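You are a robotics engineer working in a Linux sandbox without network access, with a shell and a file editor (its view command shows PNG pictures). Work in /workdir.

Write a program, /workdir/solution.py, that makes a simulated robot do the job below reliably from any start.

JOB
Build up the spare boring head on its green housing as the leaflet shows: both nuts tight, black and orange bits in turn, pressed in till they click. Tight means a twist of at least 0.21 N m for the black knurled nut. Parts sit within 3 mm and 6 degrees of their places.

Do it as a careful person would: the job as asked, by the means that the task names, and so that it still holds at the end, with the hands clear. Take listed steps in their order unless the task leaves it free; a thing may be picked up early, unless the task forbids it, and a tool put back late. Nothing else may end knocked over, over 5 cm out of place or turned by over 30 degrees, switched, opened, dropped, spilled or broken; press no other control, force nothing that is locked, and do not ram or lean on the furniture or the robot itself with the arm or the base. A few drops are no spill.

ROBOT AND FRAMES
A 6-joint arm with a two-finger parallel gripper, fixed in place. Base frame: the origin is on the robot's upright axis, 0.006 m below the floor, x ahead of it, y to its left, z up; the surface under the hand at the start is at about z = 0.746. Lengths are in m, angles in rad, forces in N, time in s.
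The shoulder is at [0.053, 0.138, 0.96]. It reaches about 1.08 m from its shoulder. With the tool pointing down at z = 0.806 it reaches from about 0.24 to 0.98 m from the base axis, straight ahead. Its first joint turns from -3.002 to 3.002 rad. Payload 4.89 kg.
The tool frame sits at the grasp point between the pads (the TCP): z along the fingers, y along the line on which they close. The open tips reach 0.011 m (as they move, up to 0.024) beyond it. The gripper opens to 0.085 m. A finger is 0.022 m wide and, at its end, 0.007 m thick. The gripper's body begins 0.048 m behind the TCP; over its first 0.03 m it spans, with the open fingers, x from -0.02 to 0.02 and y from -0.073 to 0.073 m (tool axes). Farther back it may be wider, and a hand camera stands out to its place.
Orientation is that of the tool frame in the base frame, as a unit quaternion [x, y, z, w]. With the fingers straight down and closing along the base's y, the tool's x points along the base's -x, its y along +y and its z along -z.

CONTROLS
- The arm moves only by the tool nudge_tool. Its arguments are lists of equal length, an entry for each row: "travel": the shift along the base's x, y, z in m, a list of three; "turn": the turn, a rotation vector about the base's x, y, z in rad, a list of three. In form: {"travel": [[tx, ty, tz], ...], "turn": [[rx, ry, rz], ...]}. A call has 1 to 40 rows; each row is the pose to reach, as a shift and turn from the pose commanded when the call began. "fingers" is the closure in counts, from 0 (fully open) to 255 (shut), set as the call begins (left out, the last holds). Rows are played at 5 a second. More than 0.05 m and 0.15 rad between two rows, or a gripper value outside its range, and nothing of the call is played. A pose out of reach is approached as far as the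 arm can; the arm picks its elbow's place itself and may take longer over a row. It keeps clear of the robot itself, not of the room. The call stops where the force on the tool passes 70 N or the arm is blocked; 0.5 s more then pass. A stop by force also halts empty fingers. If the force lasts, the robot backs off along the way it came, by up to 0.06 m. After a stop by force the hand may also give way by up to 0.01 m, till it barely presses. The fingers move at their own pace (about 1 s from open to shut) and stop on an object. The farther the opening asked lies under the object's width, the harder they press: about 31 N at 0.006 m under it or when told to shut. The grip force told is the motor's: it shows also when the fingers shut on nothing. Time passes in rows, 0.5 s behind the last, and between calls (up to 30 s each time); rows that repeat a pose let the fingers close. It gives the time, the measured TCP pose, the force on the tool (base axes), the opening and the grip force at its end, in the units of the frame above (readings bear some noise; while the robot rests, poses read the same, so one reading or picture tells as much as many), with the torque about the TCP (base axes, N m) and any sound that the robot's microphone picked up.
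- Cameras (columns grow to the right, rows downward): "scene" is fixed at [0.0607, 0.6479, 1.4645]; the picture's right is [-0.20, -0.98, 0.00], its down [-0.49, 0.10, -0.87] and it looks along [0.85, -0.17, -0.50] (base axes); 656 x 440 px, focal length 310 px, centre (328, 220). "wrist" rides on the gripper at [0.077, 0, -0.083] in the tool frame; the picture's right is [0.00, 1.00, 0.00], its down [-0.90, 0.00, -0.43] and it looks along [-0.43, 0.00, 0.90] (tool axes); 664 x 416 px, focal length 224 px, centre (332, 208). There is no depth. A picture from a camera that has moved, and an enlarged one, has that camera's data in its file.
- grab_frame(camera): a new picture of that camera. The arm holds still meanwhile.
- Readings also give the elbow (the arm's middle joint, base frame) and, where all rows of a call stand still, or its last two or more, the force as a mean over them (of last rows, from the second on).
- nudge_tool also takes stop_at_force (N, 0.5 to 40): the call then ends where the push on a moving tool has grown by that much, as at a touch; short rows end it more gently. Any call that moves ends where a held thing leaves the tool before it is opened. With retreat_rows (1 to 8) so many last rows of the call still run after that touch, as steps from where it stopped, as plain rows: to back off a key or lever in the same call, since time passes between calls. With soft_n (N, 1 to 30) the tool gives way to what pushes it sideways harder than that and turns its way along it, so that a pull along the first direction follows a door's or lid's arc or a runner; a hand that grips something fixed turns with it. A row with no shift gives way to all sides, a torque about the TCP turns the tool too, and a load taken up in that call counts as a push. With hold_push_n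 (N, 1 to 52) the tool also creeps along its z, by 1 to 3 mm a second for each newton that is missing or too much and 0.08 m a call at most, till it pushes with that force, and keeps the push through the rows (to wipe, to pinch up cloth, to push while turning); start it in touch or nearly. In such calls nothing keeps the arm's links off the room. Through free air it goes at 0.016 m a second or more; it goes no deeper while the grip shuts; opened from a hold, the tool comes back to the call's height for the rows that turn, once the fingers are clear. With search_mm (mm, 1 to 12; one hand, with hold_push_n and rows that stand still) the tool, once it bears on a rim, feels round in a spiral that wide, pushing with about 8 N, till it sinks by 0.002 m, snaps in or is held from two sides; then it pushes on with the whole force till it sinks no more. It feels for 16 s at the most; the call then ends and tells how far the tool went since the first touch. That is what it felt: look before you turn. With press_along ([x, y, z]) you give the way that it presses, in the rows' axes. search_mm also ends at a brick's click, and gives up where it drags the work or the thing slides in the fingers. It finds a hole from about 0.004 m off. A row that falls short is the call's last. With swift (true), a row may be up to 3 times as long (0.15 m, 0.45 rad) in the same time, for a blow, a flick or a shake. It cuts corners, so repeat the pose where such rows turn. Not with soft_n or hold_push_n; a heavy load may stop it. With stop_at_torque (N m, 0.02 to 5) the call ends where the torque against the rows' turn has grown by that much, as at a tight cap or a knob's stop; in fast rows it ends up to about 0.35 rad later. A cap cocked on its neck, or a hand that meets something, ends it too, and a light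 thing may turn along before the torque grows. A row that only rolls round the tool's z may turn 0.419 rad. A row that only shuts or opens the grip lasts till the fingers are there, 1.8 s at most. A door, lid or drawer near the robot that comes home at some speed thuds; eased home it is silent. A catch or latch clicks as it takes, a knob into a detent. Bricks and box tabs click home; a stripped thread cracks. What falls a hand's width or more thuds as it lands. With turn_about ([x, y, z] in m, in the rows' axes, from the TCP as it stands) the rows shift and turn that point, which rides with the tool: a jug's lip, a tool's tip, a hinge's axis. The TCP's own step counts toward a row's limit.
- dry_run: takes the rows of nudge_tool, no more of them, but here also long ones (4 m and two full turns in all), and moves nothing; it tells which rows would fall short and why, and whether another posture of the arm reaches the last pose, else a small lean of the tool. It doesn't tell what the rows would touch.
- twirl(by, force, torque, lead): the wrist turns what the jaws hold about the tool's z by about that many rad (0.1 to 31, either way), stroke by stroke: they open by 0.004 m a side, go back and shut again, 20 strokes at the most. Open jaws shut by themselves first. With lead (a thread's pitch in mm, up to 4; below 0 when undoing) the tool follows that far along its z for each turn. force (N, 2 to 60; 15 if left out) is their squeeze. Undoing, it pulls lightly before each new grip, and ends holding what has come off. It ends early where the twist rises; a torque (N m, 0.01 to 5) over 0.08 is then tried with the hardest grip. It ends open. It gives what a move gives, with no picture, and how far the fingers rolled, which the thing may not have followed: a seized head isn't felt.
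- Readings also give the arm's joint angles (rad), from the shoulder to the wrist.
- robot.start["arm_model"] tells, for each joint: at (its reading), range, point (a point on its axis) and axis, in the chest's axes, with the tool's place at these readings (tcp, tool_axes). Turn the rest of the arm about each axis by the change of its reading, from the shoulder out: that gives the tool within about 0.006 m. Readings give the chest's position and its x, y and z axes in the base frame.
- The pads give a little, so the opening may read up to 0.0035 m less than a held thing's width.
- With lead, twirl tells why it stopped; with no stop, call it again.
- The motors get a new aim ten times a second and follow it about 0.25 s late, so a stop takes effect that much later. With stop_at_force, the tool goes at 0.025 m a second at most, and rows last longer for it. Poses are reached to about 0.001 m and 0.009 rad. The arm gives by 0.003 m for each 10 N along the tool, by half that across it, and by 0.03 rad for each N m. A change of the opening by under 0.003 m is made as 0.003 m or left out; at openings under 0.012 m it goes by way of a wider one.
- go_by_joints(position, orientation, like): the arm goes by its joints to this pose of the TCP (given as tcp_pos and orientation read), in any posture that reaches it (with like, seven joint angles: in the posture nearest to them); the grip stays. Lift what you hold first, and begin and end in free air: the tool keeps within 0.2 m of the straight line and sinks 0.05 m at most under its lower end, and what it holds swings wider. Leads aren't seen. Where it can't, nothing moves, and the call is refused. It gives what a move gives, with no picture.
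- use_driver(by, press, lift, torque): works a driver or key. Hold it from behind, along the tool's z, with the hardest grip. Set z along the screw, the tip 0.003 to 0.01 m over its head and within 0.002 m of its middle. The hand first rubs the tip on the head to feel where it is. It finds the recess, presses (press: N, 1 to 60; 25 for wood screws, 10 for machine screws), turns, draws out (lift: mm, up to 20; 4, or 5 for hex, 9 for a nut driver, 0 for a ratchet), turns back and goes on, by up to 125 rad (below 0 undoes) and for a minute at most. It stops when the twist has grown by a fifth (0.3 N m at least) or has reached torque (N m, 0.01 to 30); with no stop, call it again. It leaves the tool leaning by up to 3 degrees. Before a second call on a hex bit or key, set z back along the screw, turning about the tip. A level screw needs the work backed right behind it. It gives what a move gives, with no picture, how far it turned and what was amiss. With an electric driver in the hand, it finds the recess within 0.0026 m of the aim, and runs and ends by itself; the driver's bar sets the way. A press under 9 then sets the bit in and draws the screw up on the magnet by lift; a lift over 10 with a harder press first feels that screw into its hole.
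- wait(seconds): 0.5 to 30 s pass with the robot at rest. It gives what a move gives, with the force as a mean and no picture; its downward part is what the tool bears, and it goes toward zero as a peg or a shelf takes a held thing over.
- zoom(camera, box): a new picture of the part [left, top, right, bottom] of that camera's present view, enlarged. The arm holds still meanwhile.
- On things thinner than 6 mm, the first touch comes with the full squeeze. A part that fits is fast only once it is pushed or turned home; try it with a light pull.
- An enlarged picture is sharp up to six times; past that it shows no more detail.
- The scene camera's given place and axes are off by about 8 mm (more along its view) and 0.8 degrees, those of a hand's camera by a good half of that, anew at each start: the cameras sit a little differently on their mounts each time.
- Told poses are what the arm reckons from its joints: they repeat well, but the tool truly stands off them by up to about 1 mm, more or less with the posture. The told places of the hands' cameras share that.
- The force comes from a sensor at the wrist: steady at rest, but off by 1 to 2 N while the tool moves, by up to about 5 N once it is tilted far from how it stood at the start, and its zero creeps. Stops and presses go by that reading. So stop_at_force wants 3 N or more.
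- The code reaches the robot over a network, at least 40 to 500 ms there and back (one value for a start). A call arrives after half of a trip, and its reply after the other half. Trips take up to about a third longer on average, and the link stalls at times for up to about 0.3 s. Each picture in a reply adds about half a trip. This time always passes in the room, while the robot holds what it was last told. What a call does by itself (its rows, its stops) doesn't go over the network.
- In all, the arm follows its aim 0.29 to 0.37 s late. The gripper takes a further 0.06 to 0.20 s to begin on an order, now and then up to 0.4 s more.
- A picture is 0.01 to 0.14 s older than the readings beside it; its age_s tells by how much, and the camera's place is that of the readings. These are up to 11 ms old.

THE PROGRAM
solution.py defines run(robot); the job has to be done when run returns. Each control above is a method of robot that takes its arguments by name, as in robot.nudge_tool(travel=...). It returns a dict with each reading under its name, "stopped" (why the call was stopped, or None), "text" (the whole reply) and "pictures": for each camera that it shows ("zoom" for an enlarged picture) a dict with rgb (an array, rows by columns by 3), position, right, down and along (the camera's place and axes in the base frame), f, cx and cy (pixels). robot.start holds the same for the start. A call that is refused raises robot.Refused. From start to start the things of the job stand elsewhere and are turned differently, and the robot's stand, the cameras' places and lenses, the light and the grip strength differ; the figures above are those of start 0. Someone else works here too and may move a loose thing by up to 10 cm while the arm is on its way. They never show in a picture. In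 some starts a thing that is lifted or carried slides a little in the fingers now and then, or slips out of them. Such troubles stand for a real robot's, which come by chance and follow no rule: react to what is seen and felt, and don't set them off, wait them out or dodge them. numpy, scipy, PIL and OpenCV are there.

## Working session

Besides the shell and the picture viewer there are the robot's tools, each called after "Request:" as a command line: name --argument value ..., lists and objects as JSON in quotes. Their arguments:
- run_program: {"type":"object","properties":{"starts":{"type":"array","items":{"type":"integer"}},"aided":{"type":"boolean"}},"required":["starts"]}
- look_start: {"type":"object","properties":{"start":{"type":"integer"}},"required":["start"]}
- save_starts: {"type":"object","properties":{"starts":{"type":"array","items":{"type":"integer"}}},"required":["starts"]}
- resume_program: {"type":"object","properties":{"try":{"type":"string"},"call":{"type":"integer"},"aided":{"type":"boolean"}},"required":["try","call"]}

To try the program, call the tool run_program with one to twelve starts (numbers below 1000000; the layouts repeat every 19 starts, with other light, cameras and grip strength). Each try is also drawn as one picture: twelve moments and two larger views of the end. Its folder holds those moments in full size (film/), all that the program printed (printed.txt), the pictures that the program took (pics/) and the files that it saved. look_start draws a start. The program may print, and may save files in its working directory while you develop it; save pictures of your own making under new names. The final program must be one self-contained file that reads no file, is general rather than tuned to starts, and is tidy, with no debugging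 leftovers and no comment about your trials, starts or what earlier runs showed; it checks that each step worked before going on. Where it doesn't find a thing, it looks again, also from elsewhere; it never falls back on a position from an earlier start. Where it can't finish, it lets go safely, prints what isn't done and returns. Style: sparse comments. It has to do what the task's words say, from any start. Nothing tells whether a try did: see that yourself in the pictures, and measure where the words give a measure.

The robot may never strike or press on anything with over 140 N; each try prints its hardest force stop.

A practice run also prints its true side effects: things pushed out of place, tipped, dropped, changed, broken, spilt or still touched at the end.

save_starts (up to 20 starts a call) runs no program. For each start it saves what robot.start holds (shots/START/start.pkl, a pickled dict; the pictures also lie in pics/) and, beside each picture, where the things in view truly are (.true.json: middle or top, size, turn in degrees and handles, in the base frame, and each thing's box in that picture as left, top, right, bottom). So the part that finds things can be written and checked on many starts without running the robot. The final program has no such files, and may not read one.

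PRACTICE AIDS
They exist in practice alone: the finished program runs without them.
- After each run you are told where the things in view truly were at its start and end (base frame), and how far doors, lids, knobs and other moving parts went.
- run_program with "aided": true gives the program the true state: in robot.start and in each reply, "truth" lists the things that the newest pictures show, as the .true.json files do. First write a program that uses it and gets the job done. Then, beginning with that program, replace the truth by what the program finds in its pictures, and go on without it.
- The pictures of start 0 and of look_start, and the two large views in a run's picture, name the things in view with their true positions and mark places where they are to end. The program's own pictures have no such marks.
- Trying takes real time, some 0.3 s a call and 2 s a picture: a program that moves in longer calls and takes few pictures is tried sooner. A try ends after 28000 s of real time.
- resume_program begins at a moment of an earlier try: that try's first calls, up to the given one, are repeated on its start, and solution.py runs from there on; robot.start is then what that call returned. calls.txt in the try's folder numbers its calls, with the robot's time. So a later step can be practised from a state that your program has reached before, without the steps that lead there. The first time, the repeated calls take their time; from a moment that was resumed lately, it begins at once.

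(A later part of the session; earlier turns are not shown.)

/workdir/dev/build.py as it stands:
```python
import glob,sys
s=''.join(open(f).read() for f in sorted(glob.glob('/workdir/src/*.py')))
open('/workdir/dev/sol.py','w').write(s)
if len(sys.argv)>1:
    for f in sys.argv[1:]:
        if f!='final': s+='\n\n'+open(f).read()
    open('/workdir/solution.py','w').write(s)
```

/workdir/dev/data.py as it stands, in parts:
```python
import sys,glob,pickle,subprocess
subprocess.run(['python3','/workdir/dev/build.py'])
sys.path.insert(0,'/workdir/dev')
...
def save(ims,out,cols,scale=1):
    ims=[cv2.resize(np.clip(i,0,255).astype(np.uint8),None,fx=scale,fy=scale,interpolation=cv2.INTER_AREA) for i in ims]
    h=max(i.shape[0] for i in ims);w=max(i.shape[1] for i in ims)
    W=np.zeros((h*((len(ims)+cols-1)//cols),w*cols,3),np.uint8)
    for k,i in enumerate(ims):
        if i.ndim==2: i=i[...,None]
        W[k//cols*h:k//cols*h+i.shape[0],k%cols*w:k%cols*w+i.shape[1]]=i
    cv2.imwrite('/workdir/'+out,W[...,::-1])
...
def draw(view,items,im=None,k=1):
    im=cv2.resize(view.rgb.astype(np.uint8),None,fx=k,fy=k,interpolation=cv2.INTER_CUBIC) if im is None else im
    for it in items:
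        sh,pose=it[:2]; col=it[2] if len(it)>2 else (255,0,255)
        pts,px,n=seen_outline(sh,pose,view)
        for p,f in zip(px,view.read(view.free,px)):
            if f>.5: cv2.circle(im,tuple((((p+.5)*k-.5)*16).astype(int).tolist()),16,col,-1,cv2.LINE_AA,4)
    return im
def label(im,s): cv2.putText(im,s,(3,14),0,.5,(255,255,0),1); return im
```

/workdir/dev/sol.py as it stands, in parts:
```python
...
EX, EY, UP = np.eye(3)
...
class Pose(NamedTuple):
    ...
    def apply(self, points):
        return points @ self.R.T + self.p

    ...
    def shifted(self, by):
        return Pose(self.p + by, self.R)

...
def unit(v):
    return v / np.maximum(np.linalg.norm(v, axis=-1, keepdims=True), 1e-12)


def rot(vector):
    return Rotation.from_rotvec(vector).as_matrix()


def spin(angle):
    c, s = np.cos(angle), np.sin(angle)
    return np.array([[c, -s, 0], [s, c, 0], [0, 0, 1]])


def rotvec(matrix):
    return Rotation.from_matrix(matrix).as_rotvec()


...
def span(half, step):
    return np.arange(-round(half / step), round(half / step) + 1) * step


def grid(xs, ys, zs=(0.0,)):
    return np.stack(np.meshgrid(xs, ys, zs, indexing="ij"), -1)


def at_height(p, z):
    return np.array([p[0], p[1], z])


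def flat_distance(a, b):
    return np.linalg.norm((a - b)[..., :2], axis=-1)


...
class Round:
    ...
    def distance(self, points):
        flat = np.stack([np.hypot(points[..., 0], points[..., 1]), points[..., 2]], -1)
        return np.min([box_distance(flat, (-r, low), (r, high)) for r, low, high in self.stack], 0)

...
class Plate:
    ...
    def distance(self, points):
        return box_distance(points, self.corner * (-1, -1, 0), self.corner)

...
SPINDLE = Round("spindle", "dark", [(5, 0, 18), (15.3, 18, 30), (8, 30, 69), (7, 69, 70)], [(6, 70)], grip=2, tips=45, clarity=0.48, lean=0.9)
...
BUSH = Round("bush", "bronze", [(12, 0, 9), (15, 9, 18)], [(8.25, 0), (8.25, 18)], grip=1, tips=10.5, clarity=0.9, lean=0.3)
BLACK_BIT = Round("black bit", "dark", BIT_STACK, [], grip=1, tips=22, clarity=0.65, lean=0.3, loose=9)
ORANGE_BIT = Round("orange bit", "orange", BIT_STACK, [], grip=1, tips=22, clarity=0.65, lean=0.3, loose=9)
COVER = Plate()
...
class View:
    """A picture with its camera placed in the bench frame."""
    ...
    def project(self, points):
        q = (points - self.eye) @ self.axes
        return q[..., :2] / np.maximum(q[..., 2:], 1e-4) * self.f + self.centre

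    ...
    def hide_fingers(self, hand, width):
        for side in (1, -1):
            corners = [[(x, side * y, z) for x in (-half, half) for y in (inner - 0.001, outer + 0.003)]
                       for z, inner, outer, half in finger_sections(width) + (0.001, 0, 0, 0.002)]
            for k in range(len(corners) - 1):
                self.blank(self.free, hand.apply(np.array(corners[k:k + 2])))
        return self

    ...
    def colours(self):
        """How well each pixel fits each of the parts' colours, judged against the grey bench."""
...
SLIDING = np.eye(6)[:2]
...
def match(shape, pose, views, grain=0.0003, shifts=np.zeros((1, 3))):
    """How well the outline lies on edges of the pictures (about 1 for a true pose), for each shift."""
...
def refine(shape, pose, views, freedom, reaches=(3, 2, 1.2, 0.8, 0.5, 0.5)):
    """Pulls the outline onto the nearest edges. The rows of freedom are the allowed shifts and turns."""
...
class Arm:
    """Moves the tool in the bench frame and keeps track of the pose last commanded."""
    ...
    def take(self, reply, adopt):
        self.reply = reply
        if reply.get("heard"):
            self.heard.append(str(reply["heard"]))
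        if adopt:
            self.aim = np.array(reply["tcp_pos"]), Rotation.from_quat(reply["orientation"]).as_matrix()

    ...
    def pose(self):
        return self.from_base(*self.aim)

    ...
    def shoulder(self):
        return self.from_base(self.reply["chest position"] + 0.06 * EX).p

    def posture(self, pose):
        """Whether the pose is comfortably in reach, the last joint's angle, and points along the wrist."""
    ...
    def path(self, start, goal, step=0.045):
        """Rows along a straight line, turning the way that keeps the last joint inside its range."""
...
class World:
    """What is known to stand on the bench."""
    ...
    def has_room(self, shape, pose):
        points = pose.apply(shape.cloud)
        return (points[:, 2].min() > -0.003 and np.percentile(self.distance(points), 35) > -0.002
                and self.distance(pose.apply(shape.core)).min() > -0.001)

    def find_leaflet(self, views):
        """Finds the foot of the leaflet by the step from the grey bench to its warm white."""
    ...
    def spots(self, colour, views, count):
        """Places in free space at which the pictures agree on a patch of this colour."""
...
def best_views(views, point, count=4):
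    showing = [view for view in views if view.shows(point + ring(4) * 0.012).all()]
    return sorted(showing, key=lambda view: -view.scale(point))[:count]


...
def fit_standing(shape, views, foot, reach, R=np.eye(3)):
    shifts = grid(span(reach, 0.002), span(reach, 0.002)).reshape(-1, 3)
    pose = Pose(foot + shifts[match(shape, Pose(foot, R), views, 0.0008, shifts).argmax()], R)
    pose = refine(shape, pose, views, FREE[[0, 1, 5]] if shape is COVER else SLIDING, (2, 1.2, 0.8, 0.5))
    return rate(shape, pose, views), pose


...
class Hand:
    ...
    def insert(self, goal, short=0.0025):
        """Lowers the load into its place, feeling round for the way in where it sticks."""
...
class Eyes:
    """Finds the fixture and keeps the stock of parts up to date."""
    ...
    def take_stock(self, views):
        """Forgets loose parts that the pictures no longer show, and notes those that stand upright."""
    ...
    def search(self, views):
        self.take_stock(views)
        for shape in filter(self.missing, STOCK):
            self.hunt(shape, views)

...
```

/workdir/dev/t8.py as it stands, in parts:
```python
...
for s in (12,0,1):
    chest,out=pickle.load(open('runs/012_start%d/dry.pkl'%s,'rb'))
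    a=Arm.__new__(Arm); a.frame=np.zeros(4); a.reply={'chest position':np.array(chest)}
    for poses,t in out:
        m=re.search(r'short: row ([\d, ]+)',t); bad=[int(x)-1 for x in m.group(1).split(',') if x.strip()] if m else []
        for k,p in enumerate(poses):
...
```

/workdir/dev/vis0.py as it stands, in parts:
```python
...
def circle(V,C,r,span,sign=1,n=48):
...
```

View /workdir/a.png

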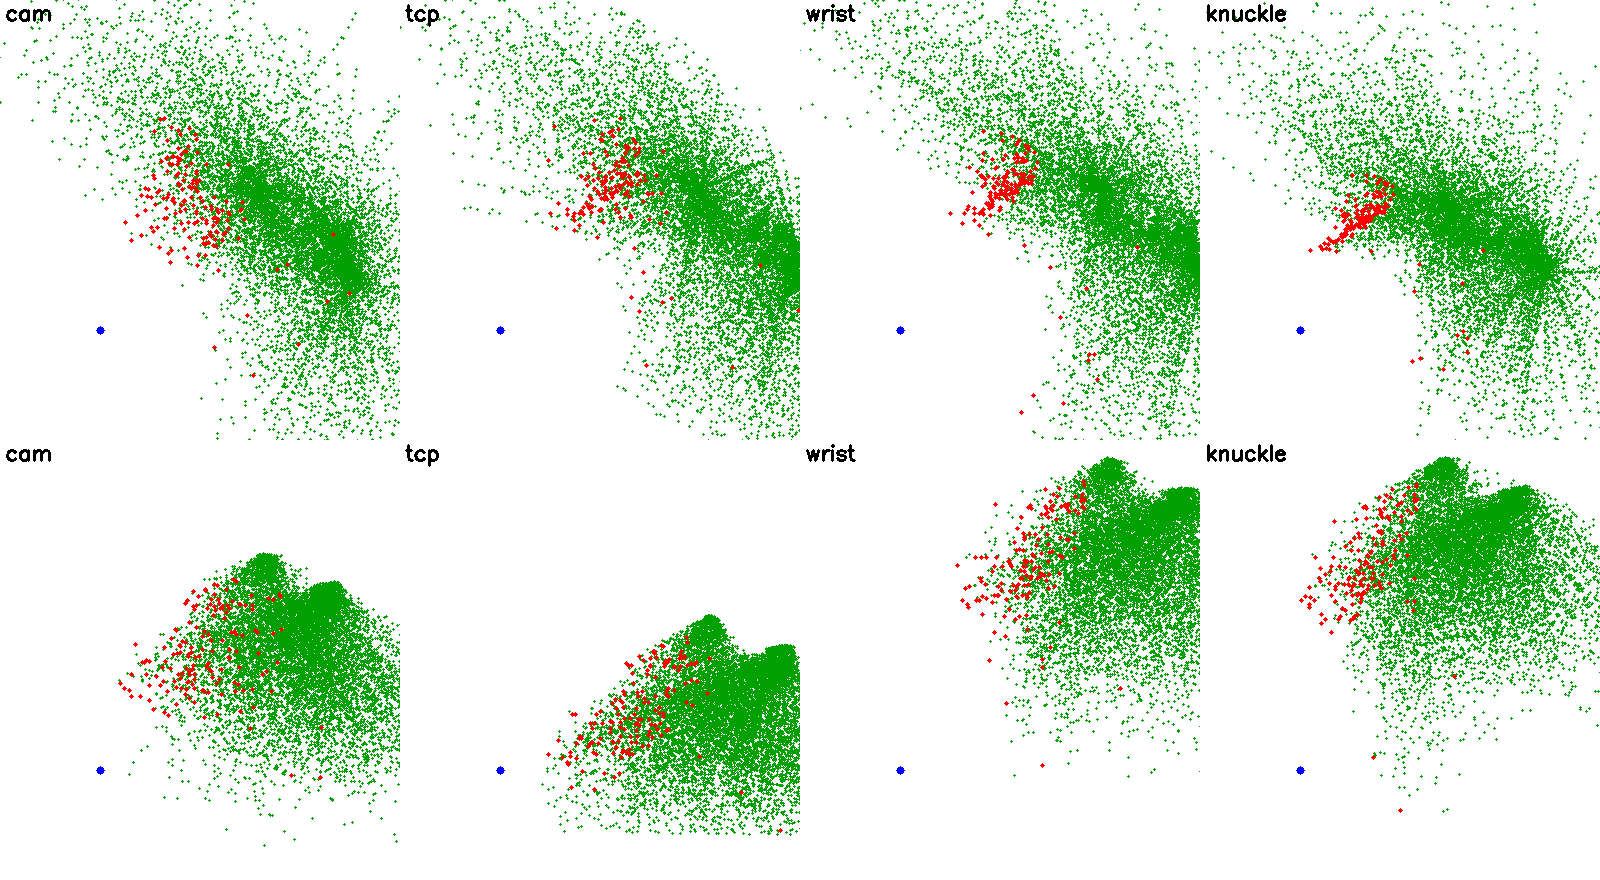

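View /workdir/runs/011_start12/film.png

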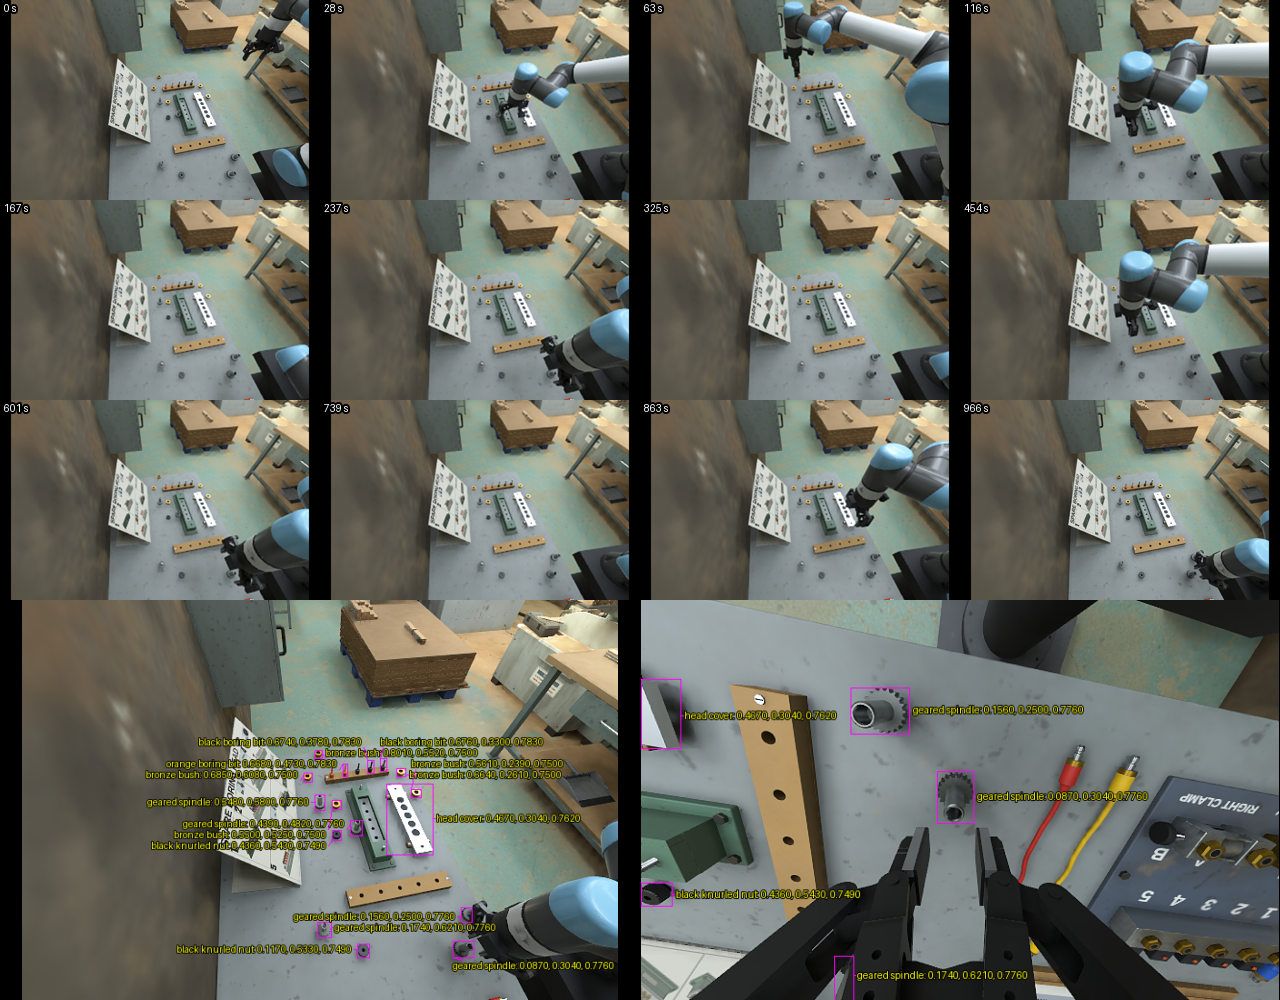

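```bash
cd /workdir && cat > dev/t9.py <<'E'
import sys; sys.path.insert(0,'/workdir/dev')
from data import *
import re
a=Arm.__new__(Arm); a.frame=np.zeros(4); a.reply={'chest position':np.array([0,0,.96])}
D=[]
def add(poses,t,tag):
    m=re.search(r'short: row ([\d, ]+)',t); bad=[int(x)-1 for x in m.group(1).split(',') if x.strip()] if m else []
    for k,p in enumerate(poses):
        if bad and (k>bad[0] or k==bad[0] and 'body' not in t): break
        p=Pose(*p); f,roll,pts=a.posture(p)
        sh=a.shoulder; side=unit(pts[2]-pts[4]); d=pts[4]-sh; L=np.linalg.norm(d)
        if L>.81: continue
        ang=np.arccos((L*L+.425**2-.392**2)/(2*L*.425)); el=sh+rot(-side*ang)@unit(d)*.425
        pan=np.arctan2(-side[0],side[1]); fw=np.cross(side,UP)
        D.append([k in bad,tag,pan,np.arctan2((el-sh)@fw,(el-sh)[2]),L,*pts[4],*el,*pts[2],*pts[0],*p.p,*p.R.ravel()])
for s in (12,0,1):
    for poses,t in pickle.load(open('runs/012_start%d/dry.pkl'%s,'rb'))[1]: add(poses,t,s)
for e in pickle.load(open('runs/011_start12/events.pkl','rb')):
    if e[0]=='note': continue
    if e[0]!='dry_run' and 'tcp_pos' in e[2]: p=np.array(e[2]['tcp_pos']);R=Rotation.from_quat(e[2]['orientation']).as_matrix()
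    if e[0]=='dry_run': add([(p+t,rot(r)@R) for t,r in zip(e[1]['travel'],e[1]['turn'])],e[2]['text'],12)
D=np.array(D); np.save('dev/body.npy',D)
ims=[]
for n,f in [('pan-lift',lambda d:(200+d[2]*180,330-d[3]*250)),('fore xy',lambda d:(200+d[5]*900,400-d[6]*900)),('elbow xy',lambda d:(250+d[8]*900,300-d[9]*900)),('fore yz',lambda d:(150+d[6]*900,500-(d[7]-.8)*900))]:
    im=np.full((500,600,3),255,np.uint8)
    for d in D[np.argsort(D[:,0])]:
        cv2.circle(im,tuple(map(int,f(d))),2 if d[0] else 1,{12:(255,0,0),0:(0,0,255),1:(255,0,255)}[d[1]] if d[0] else (0,160,0),-1)
    cv2.putText(im,n,(5,20),0,.7,(0,0,0),2); cv2.circle(im,tuple(map(int,f(d*0))),5,(0,0,0),-1); ims.append(im)
save(ims,'a.png',2)
E
python3 dev/t9.py
```

```text
(no output)
```

View /workdir/a.png

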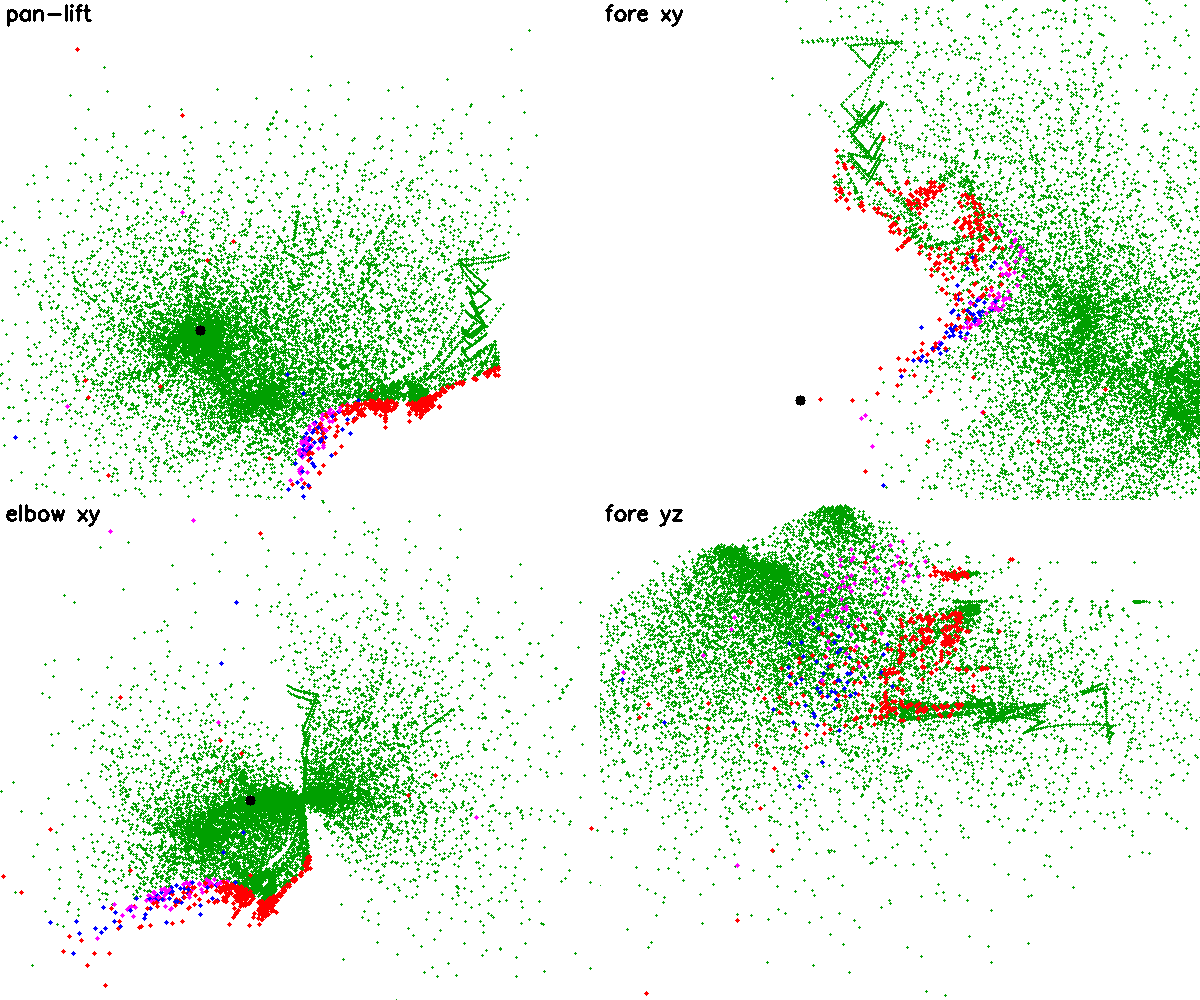

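```bash
cd /workdir && cat > dev/t10.py <<'E'
import sys; sys.path.insert(0,'/workdir/dev')
from data import *
for s,lo,hi in ((5,90,108),(5,172,197),(9,138,152),(9,303,316)):
    ev=pickle.load(open('runs/011_start%d/events.pkl'%s,'rb'))
    n=-1; aim=np.array(ev[0][2]['tcp_pos']); R=Rotation.from_quat(ev[0][2]['orientation']).as_matrix(); q0=np.zeros(7)
    for e in ev:
        if e[0]=='note': continue
        n+=1
        if e[0]=='nudge_tool':
            aim=aim+e[1]['travel'][-1]; R=rot(e[1]['turn'][-1])@R; r=e[2]; Rm=Rotation.from_quat(r['orientation']).as_matrix()
            q=np.array(r['joint angles'])
            if lo<=n<=hi: print(s,n,len(e[1]['travel']),'cmd',(np.array(e[1]['travel'][-1])*1000).round(1),'err',((r['tcp_pos']-aim)*1000).round(1),(rotvec(Rm@R.T)*1000).round(0),'dq',((q-q0)*1000).round(),np.round(r['ft_force'],0),(r['stopped'] or '')[:20])
            q0=q
            if r['stopped'] or 'hold_push_n' in e[1] or any(k.startswith('out of') for k in r): aim=np.array(r['tcp_pos']); R=Rm
        if n>hi: break
E
python3 dev/t10.py
```

```text
5 90 3 cmd [ 0.   0.  82.7] err [-0.5 -0.1 -0.2] [ 0. -0. -3.] dq [   0. -138.    0.  -73. -213.    0.    0.] [ 0.  0. -1.] 
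5 91 11 cmd [ 195. -257.    0.] err [ 0.2  0.4 -0.6] [ 4. -0. -1.] dq [-570.   37.    0.  -51.  -12.   -4.   38.] [ 0.  0. -2.] 
5 92 1 cmd [  0.  -0. -23.] err [0.1 0.2 0.1] [ 4. -0.  1.] dq [ 0. 33.  0. 23. 56.  0. -1.] [ 1.  0. -1.] 
5 93 2 cmd [0. 0. 0.] err [ 0.1  0.2 -0.3] [ 4. -0.  1.] dq [0. 0. 0. 0. 2. 0. 0.] [ 0.  0. -1.] 
5 94 1 cmd [0. 0. 0.] err [ 0.2  0.2 -0.3] [ 4. -0.  1.] dq [0. 0. 0. 0. 0. 0. 0.] [ 1.  0. -1.] 
5 96 1 cmd [-4.7  0.9  3.3] err [ 0.2  0.6 -0.2] [ 1. -3. -1.] dq [ 14. -31.   0.  65. 104.  25.  13.] [ 1.  1. -1.] 
5 97 2 cmd [0. 0. 0.] err [ 0.2  0.7 -0.3] [ 1. -3. -1.] dq [ 0.  0.  0. -2. -1. -2.  0.] [ 1.  0. -1.] 
5 98 1 cmd [0. 0. 0.] err [ 0.2  0.7 -0.3] [ 1. -3. -1.] dq [0. 0. 0. 0. 0. 0. 0.] [ 0.  0. -1.] 
5 100 2 cmd [  0.   0. -17.] err [ 0.3  0.6 -0.2] [ 1. -3. -1.] dq [ 0. 28.  0. 16. 43.  0.  0.] [ 0.  0. -1.] 
5 101 1 cmd [0.  0.  1.2] err [ 0.4  0.6 -0.3] [ 1. -3. -1.] dq [-2. -2.  0. -2. -1.  0.  0.] [ 0.  0. -1.] 
5 102 1 cmd [ 0.   0.  -1.2] err [ 0.4  0.5 -0.4] [ 1. -3. -1.] dq [0. 2. 0. 2. 1. 0. 0.] [ 0.  0. -1.] 
5 103 1 cmd [0.  0.  1.2] err [ 0.3  0.5 -0. ] [ 1. -3. -1.] dq [ 0. -2.  0. -2. -3.  0.  0.] [ 0. -0. -1.] 
5 104 1 cmd [ 0.   0.  -1.2] err [ 0.4  0.7 -0.3] [ 1. -3. -1.] dq [0. 2. 0. 2. 3. 0. 0.] [ 0.  0. -1.] 
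5 105 1 cmd [0.  0.  1.2] err [ 0.5  0.5 -0.3] [ 1. -3. -1.] dq [ 0. -2.  0. -2. -1.  0.  0.] [ 0. -0. -1.] 
5 106 8 cmd [  0.    0.  -28.2] err [ 0.4 -0.1  6. ] [ 1. -3.  1.] dq [ 0. 38.  0. 19. 55.  2. -1.] [ 2.  0. -2.] stopped in row 8: th
5 107 2 cmd [0. 0. 0.] err [0.1 0.  0. ] [0. 0. 0.] dq [0. 0. 0. 0. 0. 0. 0.] [ 1. -0. -1.] 
5 108 3 cmd [0. 0. 0.] err [0.3 0.3 1. ] [0. 0. 0.] dq [ 0. -2.  0. -2. -3.  0.  0.] [0. 0. 0.] 
5 172 13 cmd [  62.5 -356.4   -0. ] err [-0.4  0.8  0.7] [3. 3. 0.] dq [-531. -374.    0.  612.  241.   -7.   78.] [ 0.  1. -1.] 
5 173 1 cmd [  0.   0. -23.] err [-0.7  1.1  0.2] [1. 4. 2.] dq [ 0. 33.  0. 23. 56.  2.  2.] [ 1.  0. -1.] 
5 174 2 cmd [0. 0. 0.] err [-0.6  1.2  0.3] [1. 4. 2.] dq [ 0.  0.  0.  0. -2.  0.  0.] [ 0.  0. -1.] 
5 175 1 cmd [0. 0. 0.] err [-0.6  1.1  0.3] [1. 4. 2.] dq [0. 0. 0. 0. 0. 0. 0.] [ 0.  1. -1.] 
5 177 1 cmd [ 0.6 -2.3 -2.9] err [-0.5  1.3 -0.1] [ 7.  3. -1.] dq [26.  7.  0.  3. 23. 69. 25.] [ 0.  0. -1.] 
5 178 2 cmd [0. 0. 0.] err [-0.4  1.3 -0.1] [ 7.  3. -1.] dq [-1.  0.  0.  0.  0.  0.  0.] [ 0.  1. -1.] 
5 179 1 cmd [0. 0. 0.] err [-0.5  1.3 -0.1] [ 7.  3. -1.] dq [0. 0. 0. 0. 0. 0. 0.] [ 0.  0. -1.] 
5 181 1 cmd [-1.1  4.2  3.5] err [-0.4  1.7  0.2] [ 5.  2. -1.] dq [ 59.  13.   0. -17.  -5. 126.  59.] [ 0.  0. -1.] 
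5 182 2 cmd [0. 0. 0.] err [-0.2  1.3 -0. ] [ 6.  4. -1.] dq [ 0.  0.  0.  0.  1. -2. -2.] [ 0.  0. -1.] 
5 183 1 cmd [0. 0. 0.] err [-0.3  1.3 -0. ] [ 6.  4. -1.] dq [0. 0. 0. 0. 0. 0. 0.] [ 0.  0. -1.] 
5 185 1 cmd [ 0.5 -0.1 -0.9] err [-0.5  1.5  0.3] [ 3.  3. -1.] dq [0. 0. 0. 0. 0. 0. 0.] [ 0.  0. -1.] 
5 186 2 cmd [0. 0. 0.] err [-0.5  1.5  0.3] [ 3.  3. -1.] dq [0. 0. 0. 0. 0. 0. 0.] [ 0.  0. -1.] 
5 187 1 cmd [0. 0. 0.] err [-0.5  1.5  0.3] [ 3.  3. -1.] dq [0. 0. 0. 0. 0. 0. 0.] [ 0.  0. -1.] 
5 189 2 cmd [  0.   0. -17.] err [-0.7  1.3  0.1] [ 3.  3. -1.] dq [ 0. 26.  0. 16. 40.  0.  0.] [ 1.  0. -1.] 
5 190 1 cmd [0.  0.  1.2] err [-0.7  1.5  0.1] [ 3.  3. -1.] dq [ 0. -2.  0. -2. -1.  0.  0.] [ 0.  0. -1.] 
5 191 1 cmd [ 0.   0.  -1.2] err [-0.4  1.3 -0.1] [ 5.  2. -1.] dq [0. 2. 0. 2. 3. 0. 0.] [ 1.  0. -1.] 
5 192 1 cmd [0.  0.  1.2] err [-0.7  1.1  0.3] [ 3.  3. -1.] dq [ 0. -2.  0. -2. -5.  0.  0.] [ 0.  0. -1.] 
5 193 1 cmd [ 0.   0.  -1.2] err [-0.4  1.2  0.3] [ 3.  3. -1.] dq [0. 2. 0. 2. 5. 0. 0.] [ 0.  0. -1.] 
5 194 1 cmd [0.  0.  1.2] err [-0.6  1.2  0. ] [ 3.  3. -1.] dq [ 0. -2.  0. -2. -3.  0.  0.] [ 0. -0. -1.] 
5 195 8 cmd [  0.    0.  -28.2] err [-0.2  1.2 21.5] [ 5.  2. -1.] dq [ 0. 12.  0.  5. 15.  0.  0.] [1. 0. 0.] stopped in row 5: th
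5 196 2 cmd [0. 0. 0.] err [0. 0. 0.] [ 0. -0.  0.] dq [0. 0. 0. 0. 0. 0. 0.] [0. 0. 0.] 
5 197 2 cmd [0. 0. 0.] err [-0.2  0.5 -1.1] [-2.  2.  4.] dq [ 0.  2.  0. -2.  2.  0. -2.] [-1. -0.  7.] 
9 138 3 cmd [ 0.  0. 83.] err [-0.3 -0.1 -0.2] [-3.  3.  2.] dq [   0. -117.    0.  -63. -179.    0.    0.] [ 0. -0. -1.] 
9 139 12 cmd [ 145.  -321.2   -0. ] err [-0.3  0.  -0.4] [-2. -0. -4.] dq [-621. -268.    0.  396.  127.    3.   80.] [ 0. -1. -2.] 
9 140 1 cmd [  0.  -0. -23.] err [-0.1  0.2  0.1] [-2. -0. -1.] dq [ 0. 38.  0. 25. 63.  0.  0.] [ 1. -0. -1.] 
9 141 2 cmd [0. 0. 0.] err [-0.3  0.1 -0.2] [-2. -0. -1.] dq [0. 0. 0. 0. 2. 0. 0.] [ 1. -0. -1.] 
9 142 1 cmd [0. 0. 0.] err [-0.3  0.1 -0.2] [-2. -0. -1.] dq [0. 0. 0. 0. 0. 0. 0.] [ 1. -0. -1.] 
9 144 2 cmd [  0.   0. -17.] err [-0.7  0.1  0. ] [-4.  1. -1.] dq [ 0. 31.  0. 15. 45.  0.  0.] [ 1. -1. -1.] 
9 145 1 cmd [0.  0.  1.2] err [-0.7 -0.1 -0.7] [-2. -0. -1.] dq [ 0. -1.  0.  0. -2.  0.  0.] [ 1. -1. -1.] 
9 146 1 cmd [ 0.   0.  -1.2] err [-0.5  0.  -0.3] [-2. -0. -1.] dq [0. 1. 0. 0. 4. 0. 0.] [ 1. -0. -1.] 
9 147 1 cmd [0.  0.  1.2] err [-0.5 -0.1  0.1] [-2. -0. -1.] dq [ 0. -3.  0.  0. -6.  0.  0.] [ 2. -1. -1.] 
9 148 1 cmd [ 0.   0.  -1.2] err [-0.7  0.3 -0.3] [-2. -0. -1.] dq [0. 3. 0. 0. 4. 0. 0.] [ 1. -1. -1.] 
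9 149 1 cmd [0.  0.  1.2] err [-0.6  0.1 -0.7] [-2. -0. -1.] dq [ 0. -1.  0.  0. -2.  0.  0.] [ 1. -0. -1.] 
9 150 8 cmd [  0.    0.  -28.2] err [0.  0.6 4. ] [-2. -0. -1.] dq [ 0. 47.  0. 18. 67.  0.  2.] [1. 1. 1.] stopped in row 8: th
9 151 2 cmd [0. 0. 0.] err [0. 0. 0.] [0. 0. 0.] dq [0. 0. 0. 0. 0. 0. 0.] [1. 0. 0.] 
9 152 3 cmd [0. 0. 0.] err [ 0.4 -0.9  0.2] [ 0.  0. -0.] dq [-2.  0.  0.  0.  0.  0. -2.] [ 1. -0.  0.] 
9 303 3 cmd [  3.7 -43.8   5.1] err [0.4 0.4 0.3] [-6.  0. -4.] dq [  18.   -4.    0. -101. -201.  237.  -18.] [ 0.  1. -0.] 
9 304 2 cmd [  0.   0. -55.] err [ 0.3 -0.  -0.2] [-6.  0. -4.] dq [ -2.  75.   0.  39. 113.   0.   0.] [0. 0. 0.] 
9 305 2 cmd [0. 0. 0.] err [ 0.2 -0.  -0.4] [-6.  0. -4.] dq [0. 0. 0. 0. 0. 0. 0.] [-0.  0.  0.] 
9 306 1 cmd [0. 0. 0.] err [ 0.2 -0.  -0.4] [-6.  0. -4.] dq [0. 0. 0. 0. 0. 0. 0.] [ 0.  0. -0.] 
9 308 2 cmd [  0.   0. -17.] err [0.5 0.1 0.1] [-6.  0. -4.] dq [ 0. 25.  0.  7. 32.  0.  0.] [-0. -0.  1.] 
9 309 1 cmd [0.  0.  1.2] err [ 0.4  0.2 -0.3] [-6.  0. -4.] dq [ 2.  0.  0.  0. -2.  0.  0.] [-0.  0.  1.] 
9 310 1 cmd [ 0.   0.  -1.2] err [0.4 0.2 0.5] [-6.  0. -4.] dq [0. 0. 0. 0. 2. 0. 0.] [-0.  0.  1.] 
9 311 1 cmd [0.  0.  1.2] err [ 0.4  0.3 -0.1] [-6.  0. -4.] dq [ 0. -2.  0.  0. -2.  0.  0.] [-0.  0.  1.] 
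9 312 1 cmd [ 0.   0.  -1.2] err [ 0.7  0.3 -0.2] [-6.  0. -4.] dq [0. 3. 0. 0. 2. 0. 0.] [-0.  0.  1.] 
9 313 1 cmd [0.  0.  1.2] err [ 1.  -0.7  0.2] [-6.  0. -4.] dq [-2. -1.  0. -2. -4.  0. -2.] [-0.  0.  0.] 
9 314 5 cmd [  0.    0.  -17.2] err [ 1.  -0.2  6.8] [-6.  0. -4.] dq [ 0. 15.  0.  5. 21.  2.  2.] [ 0. -0.  0.] stopped in row 5: th
9 315 2 cmd [0. 0. 0.] err [0.  0.1 0.5] [-0.  0.  0.] dq [ 0. -1.  0. -2. -2. -2.  0.] [ 0.  0. -0.] 
9 316 3 cmd [0. 0. 0.] err [0.  0.1 0.5] [-0.  0.  0.] dq [0. 1. 0. 0. 0. 0. 0.] [ 0. -0.  1.] 
```

```bash
cd /workdir && cat >> dev/data.py <<'E'
class Run:
    """Pictures of a recorded try by call number."""
    def __init__(s,d):
        s.ev=[];s.notes=[]
        for e in pickle.load(open(d+'/events.pkl','rb')):
            if e[0]=='note':
                s.notes.append((len(s.ev)-1,e[1],e[2]))
                if e[1]=='cal': s.frame,s.mount=e[2]['frame'],e[2]['mount']
            else: s.ev.append(e)
    def reading(s,n):
        while s.ev[n][0]=='dry_run' or 'tcp_pos' not in s.ev[n][2]: n-=1
        return s.ev[n][2]
    def hand(s,n):
        r=s.reading(n); t=spin(-s.frame[3])
        return Pose(t@(r['tcp_pos']-s.frame[:3]),t@Rotation.from_quat(r['orientation']).as_matrix())
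    def view(s,n):
        p=next(iter(s.ev[n][2]['pictures'].values())); p=dict(p,rgb=cv2.imdecode(p['rgb'],1))
        v=View(p,s.frame,s.mount).hide_fingers(s.hand(n),s.reading(n)['width']); v.n=n
        return v
    def views(s,lo,hi): return [s.view(n) for n in range(lo,min(hi+1,len(s.ev))) if s.ev[n][0] in('zoom','grab_frame')]
E
cat > dev/t11.py <<'E'
import sys; sys.path.insert(0,'/workdir/dev')
from data import *
r=Run('runs/011_start12'); V=r.views(38,77)
w=World(); w.find_leaflet(V); e=Eyes(None,w,None); e.take_stock(V)
for p in w.parts:
    if p.shape is BUSH: print(p.pose.p*1000)
for xy in ((.685,.608),(.664,.261),(.561,.239),(.801,.552),(.55,.525)):
    q=at_height(spin(-r.frame[3])@(np.r_[xy,0]-r.frame[:3]),0); near=best_views(V,q+UP*.01); print(q*1000,len(near),fit_standing(BUSH,near,q,.004)[0],w.distance(q+UP*.014),w.has_room(BUSH,Pose(q)))
print(w.leaflet)
def dr(v):
    im=draw(v,[(p.shape,p.pose) for p in w.parts])
    for p in v.project(w.leaflet.apply(span(.21,.01)[:,None]*EX)): cv2.circle(im,tuple(p.astype(int).tolist()),2,(255,0,0),-1)
    return im
save([dr(v) for v in V[:4]],'a.png',2)
E
python3 dev/t11.py
```

```text
[ 193.90064528 -184.43377767    0.        ]
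[234.07117644 161.30311811   0.        ]
[94.18784276 85.70193102  0.        ]
[346.89316173 100.03755855   0.        ]
[232.79367109 162.46596787   0.        ] 3 1.0275005243855693 -0.004000000000000002 False
[ 193.65363907 -182.95849261    0.        ] 3 1.0352245599081151 -0.004000000000000002 False
[  89.64301073 -199.53525926    0.        ] 3 1.0261143429823805 0.03 True
[345.70240559 100.46905122   0.        ] 4 0.9910198509472815 -0.004000000000000002 False
[93.63299199 86.64838816  0.        ] 4 1.0250882741506082 -0.004000000000000002 False
Pose(p=array([0.055, 0.225, 0.   ]), R=array([[ 0.99595273,  0.08987855,  0.        ],
       [-0.08987855,  0.99595273,  0.        ],
       [ 0.        ,  0.        ,  1.        ]]))
```

View /workdir/a.png

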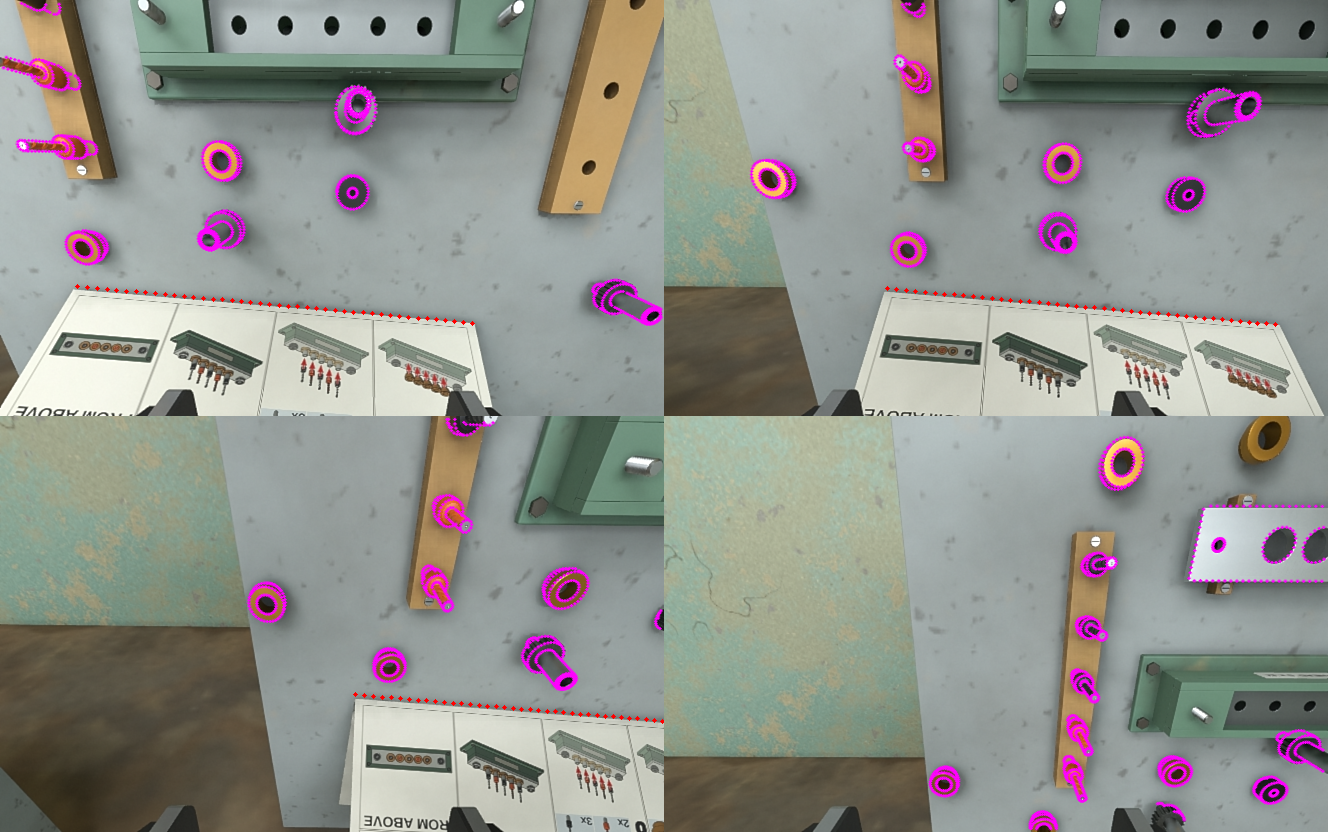

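```bash
cd /workdir && cat > dev/t11.py <<'E'
import sys; sys.path.insert(0,'/workdir/dev')
from data import *
r=Run('runs/011_start12'); V=r.views(38,77)
w=World(); w.find_leaflet(V); e=Eyes(None,w,None); e.take_stock(V)
print((w.spots('bronze',V,90)*1000).round().tolist())
w.parts=[p for p in w.parts if p.shape in (COVER,BLACK_BIT,ORANGE_BIT)]
S=w.spots('bronze',V,90); print((S*1000).round().tolist())
for s in S:
    if flat_distance(s,np.array([.09,-.2,0]))<.03: print(s,fit_standing(BUSH,best_views(V,at_height(s,.01)),at_height(s,0),.012))
save([v.colours['bronze']*255 for v in V[3:7]],'a.png',2,.6)
E
python3 dev/t11.py
```

```text
[[-540.0, 119.0, 14.0], [92.0, -205.0, 30.0], [-504.0, 79.0, 70.0], [-528.0, 35.0, 14.0], [-532.0, 51.0, 14.0], [-532.0, -17.0, 14.0], [-508.0, 11.0, 50.0], [-476.0, 79.0, 70.0], [92.0, -33.0, 14.0], [-484.0, 135.0, 14.0], [48.0, -185.0, 50.0], [32.0, -181.0, 70.0], [8.0, -33.0, 14.0]]
[[-540.0, 119.0, 14.0], [92.0, 79.0, 14.0], [236.0, 163.0, 14.0], [192.0, -189.0, 30.0], [344.0, 95.0, 14.0], [92.0, -205.0, 30.0], [-504.0, 79.0, 70.0], [-528.0, 35.0, 14.0], [-532.0, 51.0, 14.0], [-532.0, -17.0, 14.0], [-508.0, 11.0, 50.0], [-476.0, 79.0, 70.0], [92.0, -33.0, 14.0], [-484.0, 135.0, 14.0], [48.0, -185.0, 50.0], [32.0, -181.0, 70.0], [132.0, 59.0, 70.0], [8.0, -33.0, 14.0]]Traceback (most recent call last):
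  File "/workdir/dev/t11.py", line 9, in <module>
    if flat_distance(s,np.array([.09,-.2,0]))<.03: print(s,fit_standing(BUSH,best_views(V,at_height(s,.01)),at_height(s,0),.012))
                                                           ~~~~~~~~~~~~^^^^^^^^^^^^^^^^^^^^^^^^^^^^^^^^^^^^^^^^^^^^^^^^^^^^^^^^^
  File "/workdir/dev/sol.py", line 747, in fit_standing
    pose = refine(shape, pose, views, FREE[[0, 1, 5]] if shape is COVER else SLIDING, (2, 1.2, 0.8, 0.5))
  File "/workdir/dev/sol.py", line 503, in refine
    rows, offsets, weights = map(np.concatenate, (rows, offsets, weights))
    ^^^^^^^^^^^^^^^^^^^^^^
ValueError: need at least one array to concatenate
```

```bash
cd /workdir && cat > dev/t12.py <<'E'
import sys; sys.path.insert(0,'/workdir/dev')
from data import *
ims=[]
for s in (5,9,2,12):
    r=Run('runs/011_start%d'%s)
    for n,tag,k in r.notes:
        if tag!='load' or k['search']: continue
        g=Pose(*k['grip']); h=Pose(*k['hand']); pose=h@g
        if pose.tilt>.03 or abs(pose.p[2])>.001: continue
        pose=Pose(at_height(pose.p,0)); v1=r.view(n); v0=r.views(n-14,n-1)[-1]
        x=unit(at_height(h.R[:,0],0)); y=h.R[:,1]
        out=[]
        for v in (v0,v1):
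            sh=grid(span(.0035,.00025),span(.0025,.00025)); S=sh[...,:1]*x+sh[...,1:2]*y
            for grain in (.0003,.00015):
                m=match(SPINDLE,pose,[v],grain,S.reshape(-1,3)); b=pose.shifted(S.reshape(-1,3)[m.argmax()])
                b=refine(SPINDLE,b,[v],SLIDING,(.5,.5))
                out.append('%5.1f %5.1f (%.2f)'%((b.p-pose.p)@x*1000,(b.p-pose.p)@y*1000,m.max()))
            if v is v0 and len(ims)<8:
                c=v.project(pose.apply(SPINDLE.middle+UP*.006)).astype(int)*2
                ims.append(label(np.pad(draw(v,[(SPINDLE,b)],k=2),((300,300),(300,300),(0,0)))[c[1]+60:c[1]+560,c[0]+130:c[0]+470].copy(),'%d:%d'%(s,n)))
        print(s,n,' | '.join(out))
save(ims,'a.png',4)
E
python3 dev/t12.py
```

```text
5 88   1.5   0.1 (0.90) |   1.5   0.1 (0.90) |   0.1   0.9 (0.80) |   0.2   0.8 (0.76)
5 125  -3.5   0.5 (0.79) |  -3.5   0.5 (0.79) |  -3.3   0.3 (0.83) |  -3.3   0.3 (0.76)
5 169   0.1  -0.5 (1.08) |   0.1  -0.5 (1.08) |   0.3   0.7 (0.93) |   0.3   0.7 (0.93)
5 254  -0.7   1.3 (0.84) |  -0.7   1.3 (0.84) |  -1.4   1.1 (0.84) |  -1.4   1.1 (0.75)
5 298  -0.1   0.0 (0.88) |  -0.1   0.0 (0.88) |   0.3  -0.4 (0.84) |   0.3  -0.1 (0.80)
9 100  -0.3  -0.1 (1.04) |  -0.3  -0.1 (1.04) |   0.5   1.0 (0.97) |   0.7   1.5 (0.92)
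9 136   0.0  -0.1 (0.81) |   0.0  -0.1 (0.81) |   1.4   0.6 (0.79) |   1.5   0.8 (0.73)
9 165   0.4   1.8 (0.81) |   0.4   1.8 (0.81) |  -0.5   0.4 (0.86) |  -0.5   0.4 (0.85)
9 209  -0.0   1.2 (0.89) |  -0.0   1.2 (0.89) |   1.1  -0.7 (0.78) |   1.1  -0.7 (0.72)
2 88   0.0  -0.9 (0.86) |   0.0  -0.9 (0.86) |  -1.7   0.5 (0.72) |  -1.7   0.5 (0.69)
2 129  -1.7   1.2 (0.81) |  -1.7   1.2 (0.81) |  -2.3   0.9 (0.77) |  -2.3   0.9 (0.77)
2 345  -2.0   0.5 (1.05) |  -2.0   0.5 (1.05) |  -1.3  -0.2 (0.82) |  -1.7   0.2 (0.79)
2 468  -0.3   0.0 (1.05) |  -0.3   0.0 (1.05) |  -0.5   0.3 (0.95) |  -0.5   0.3 (0.88)
2 659  -0.1   0.2 (0.95) |  -0.1   0.2 (0.95) |  -1.2  -0.2 (0.81) |  -1.2  -0.2 (0.71)
12 918  -0.0  -0.0 (0.85) |  -0.0  -0.0 (0.85) |  -0.2  -1.8 (0.86) |   0.3  -0.0 (0.79)
```

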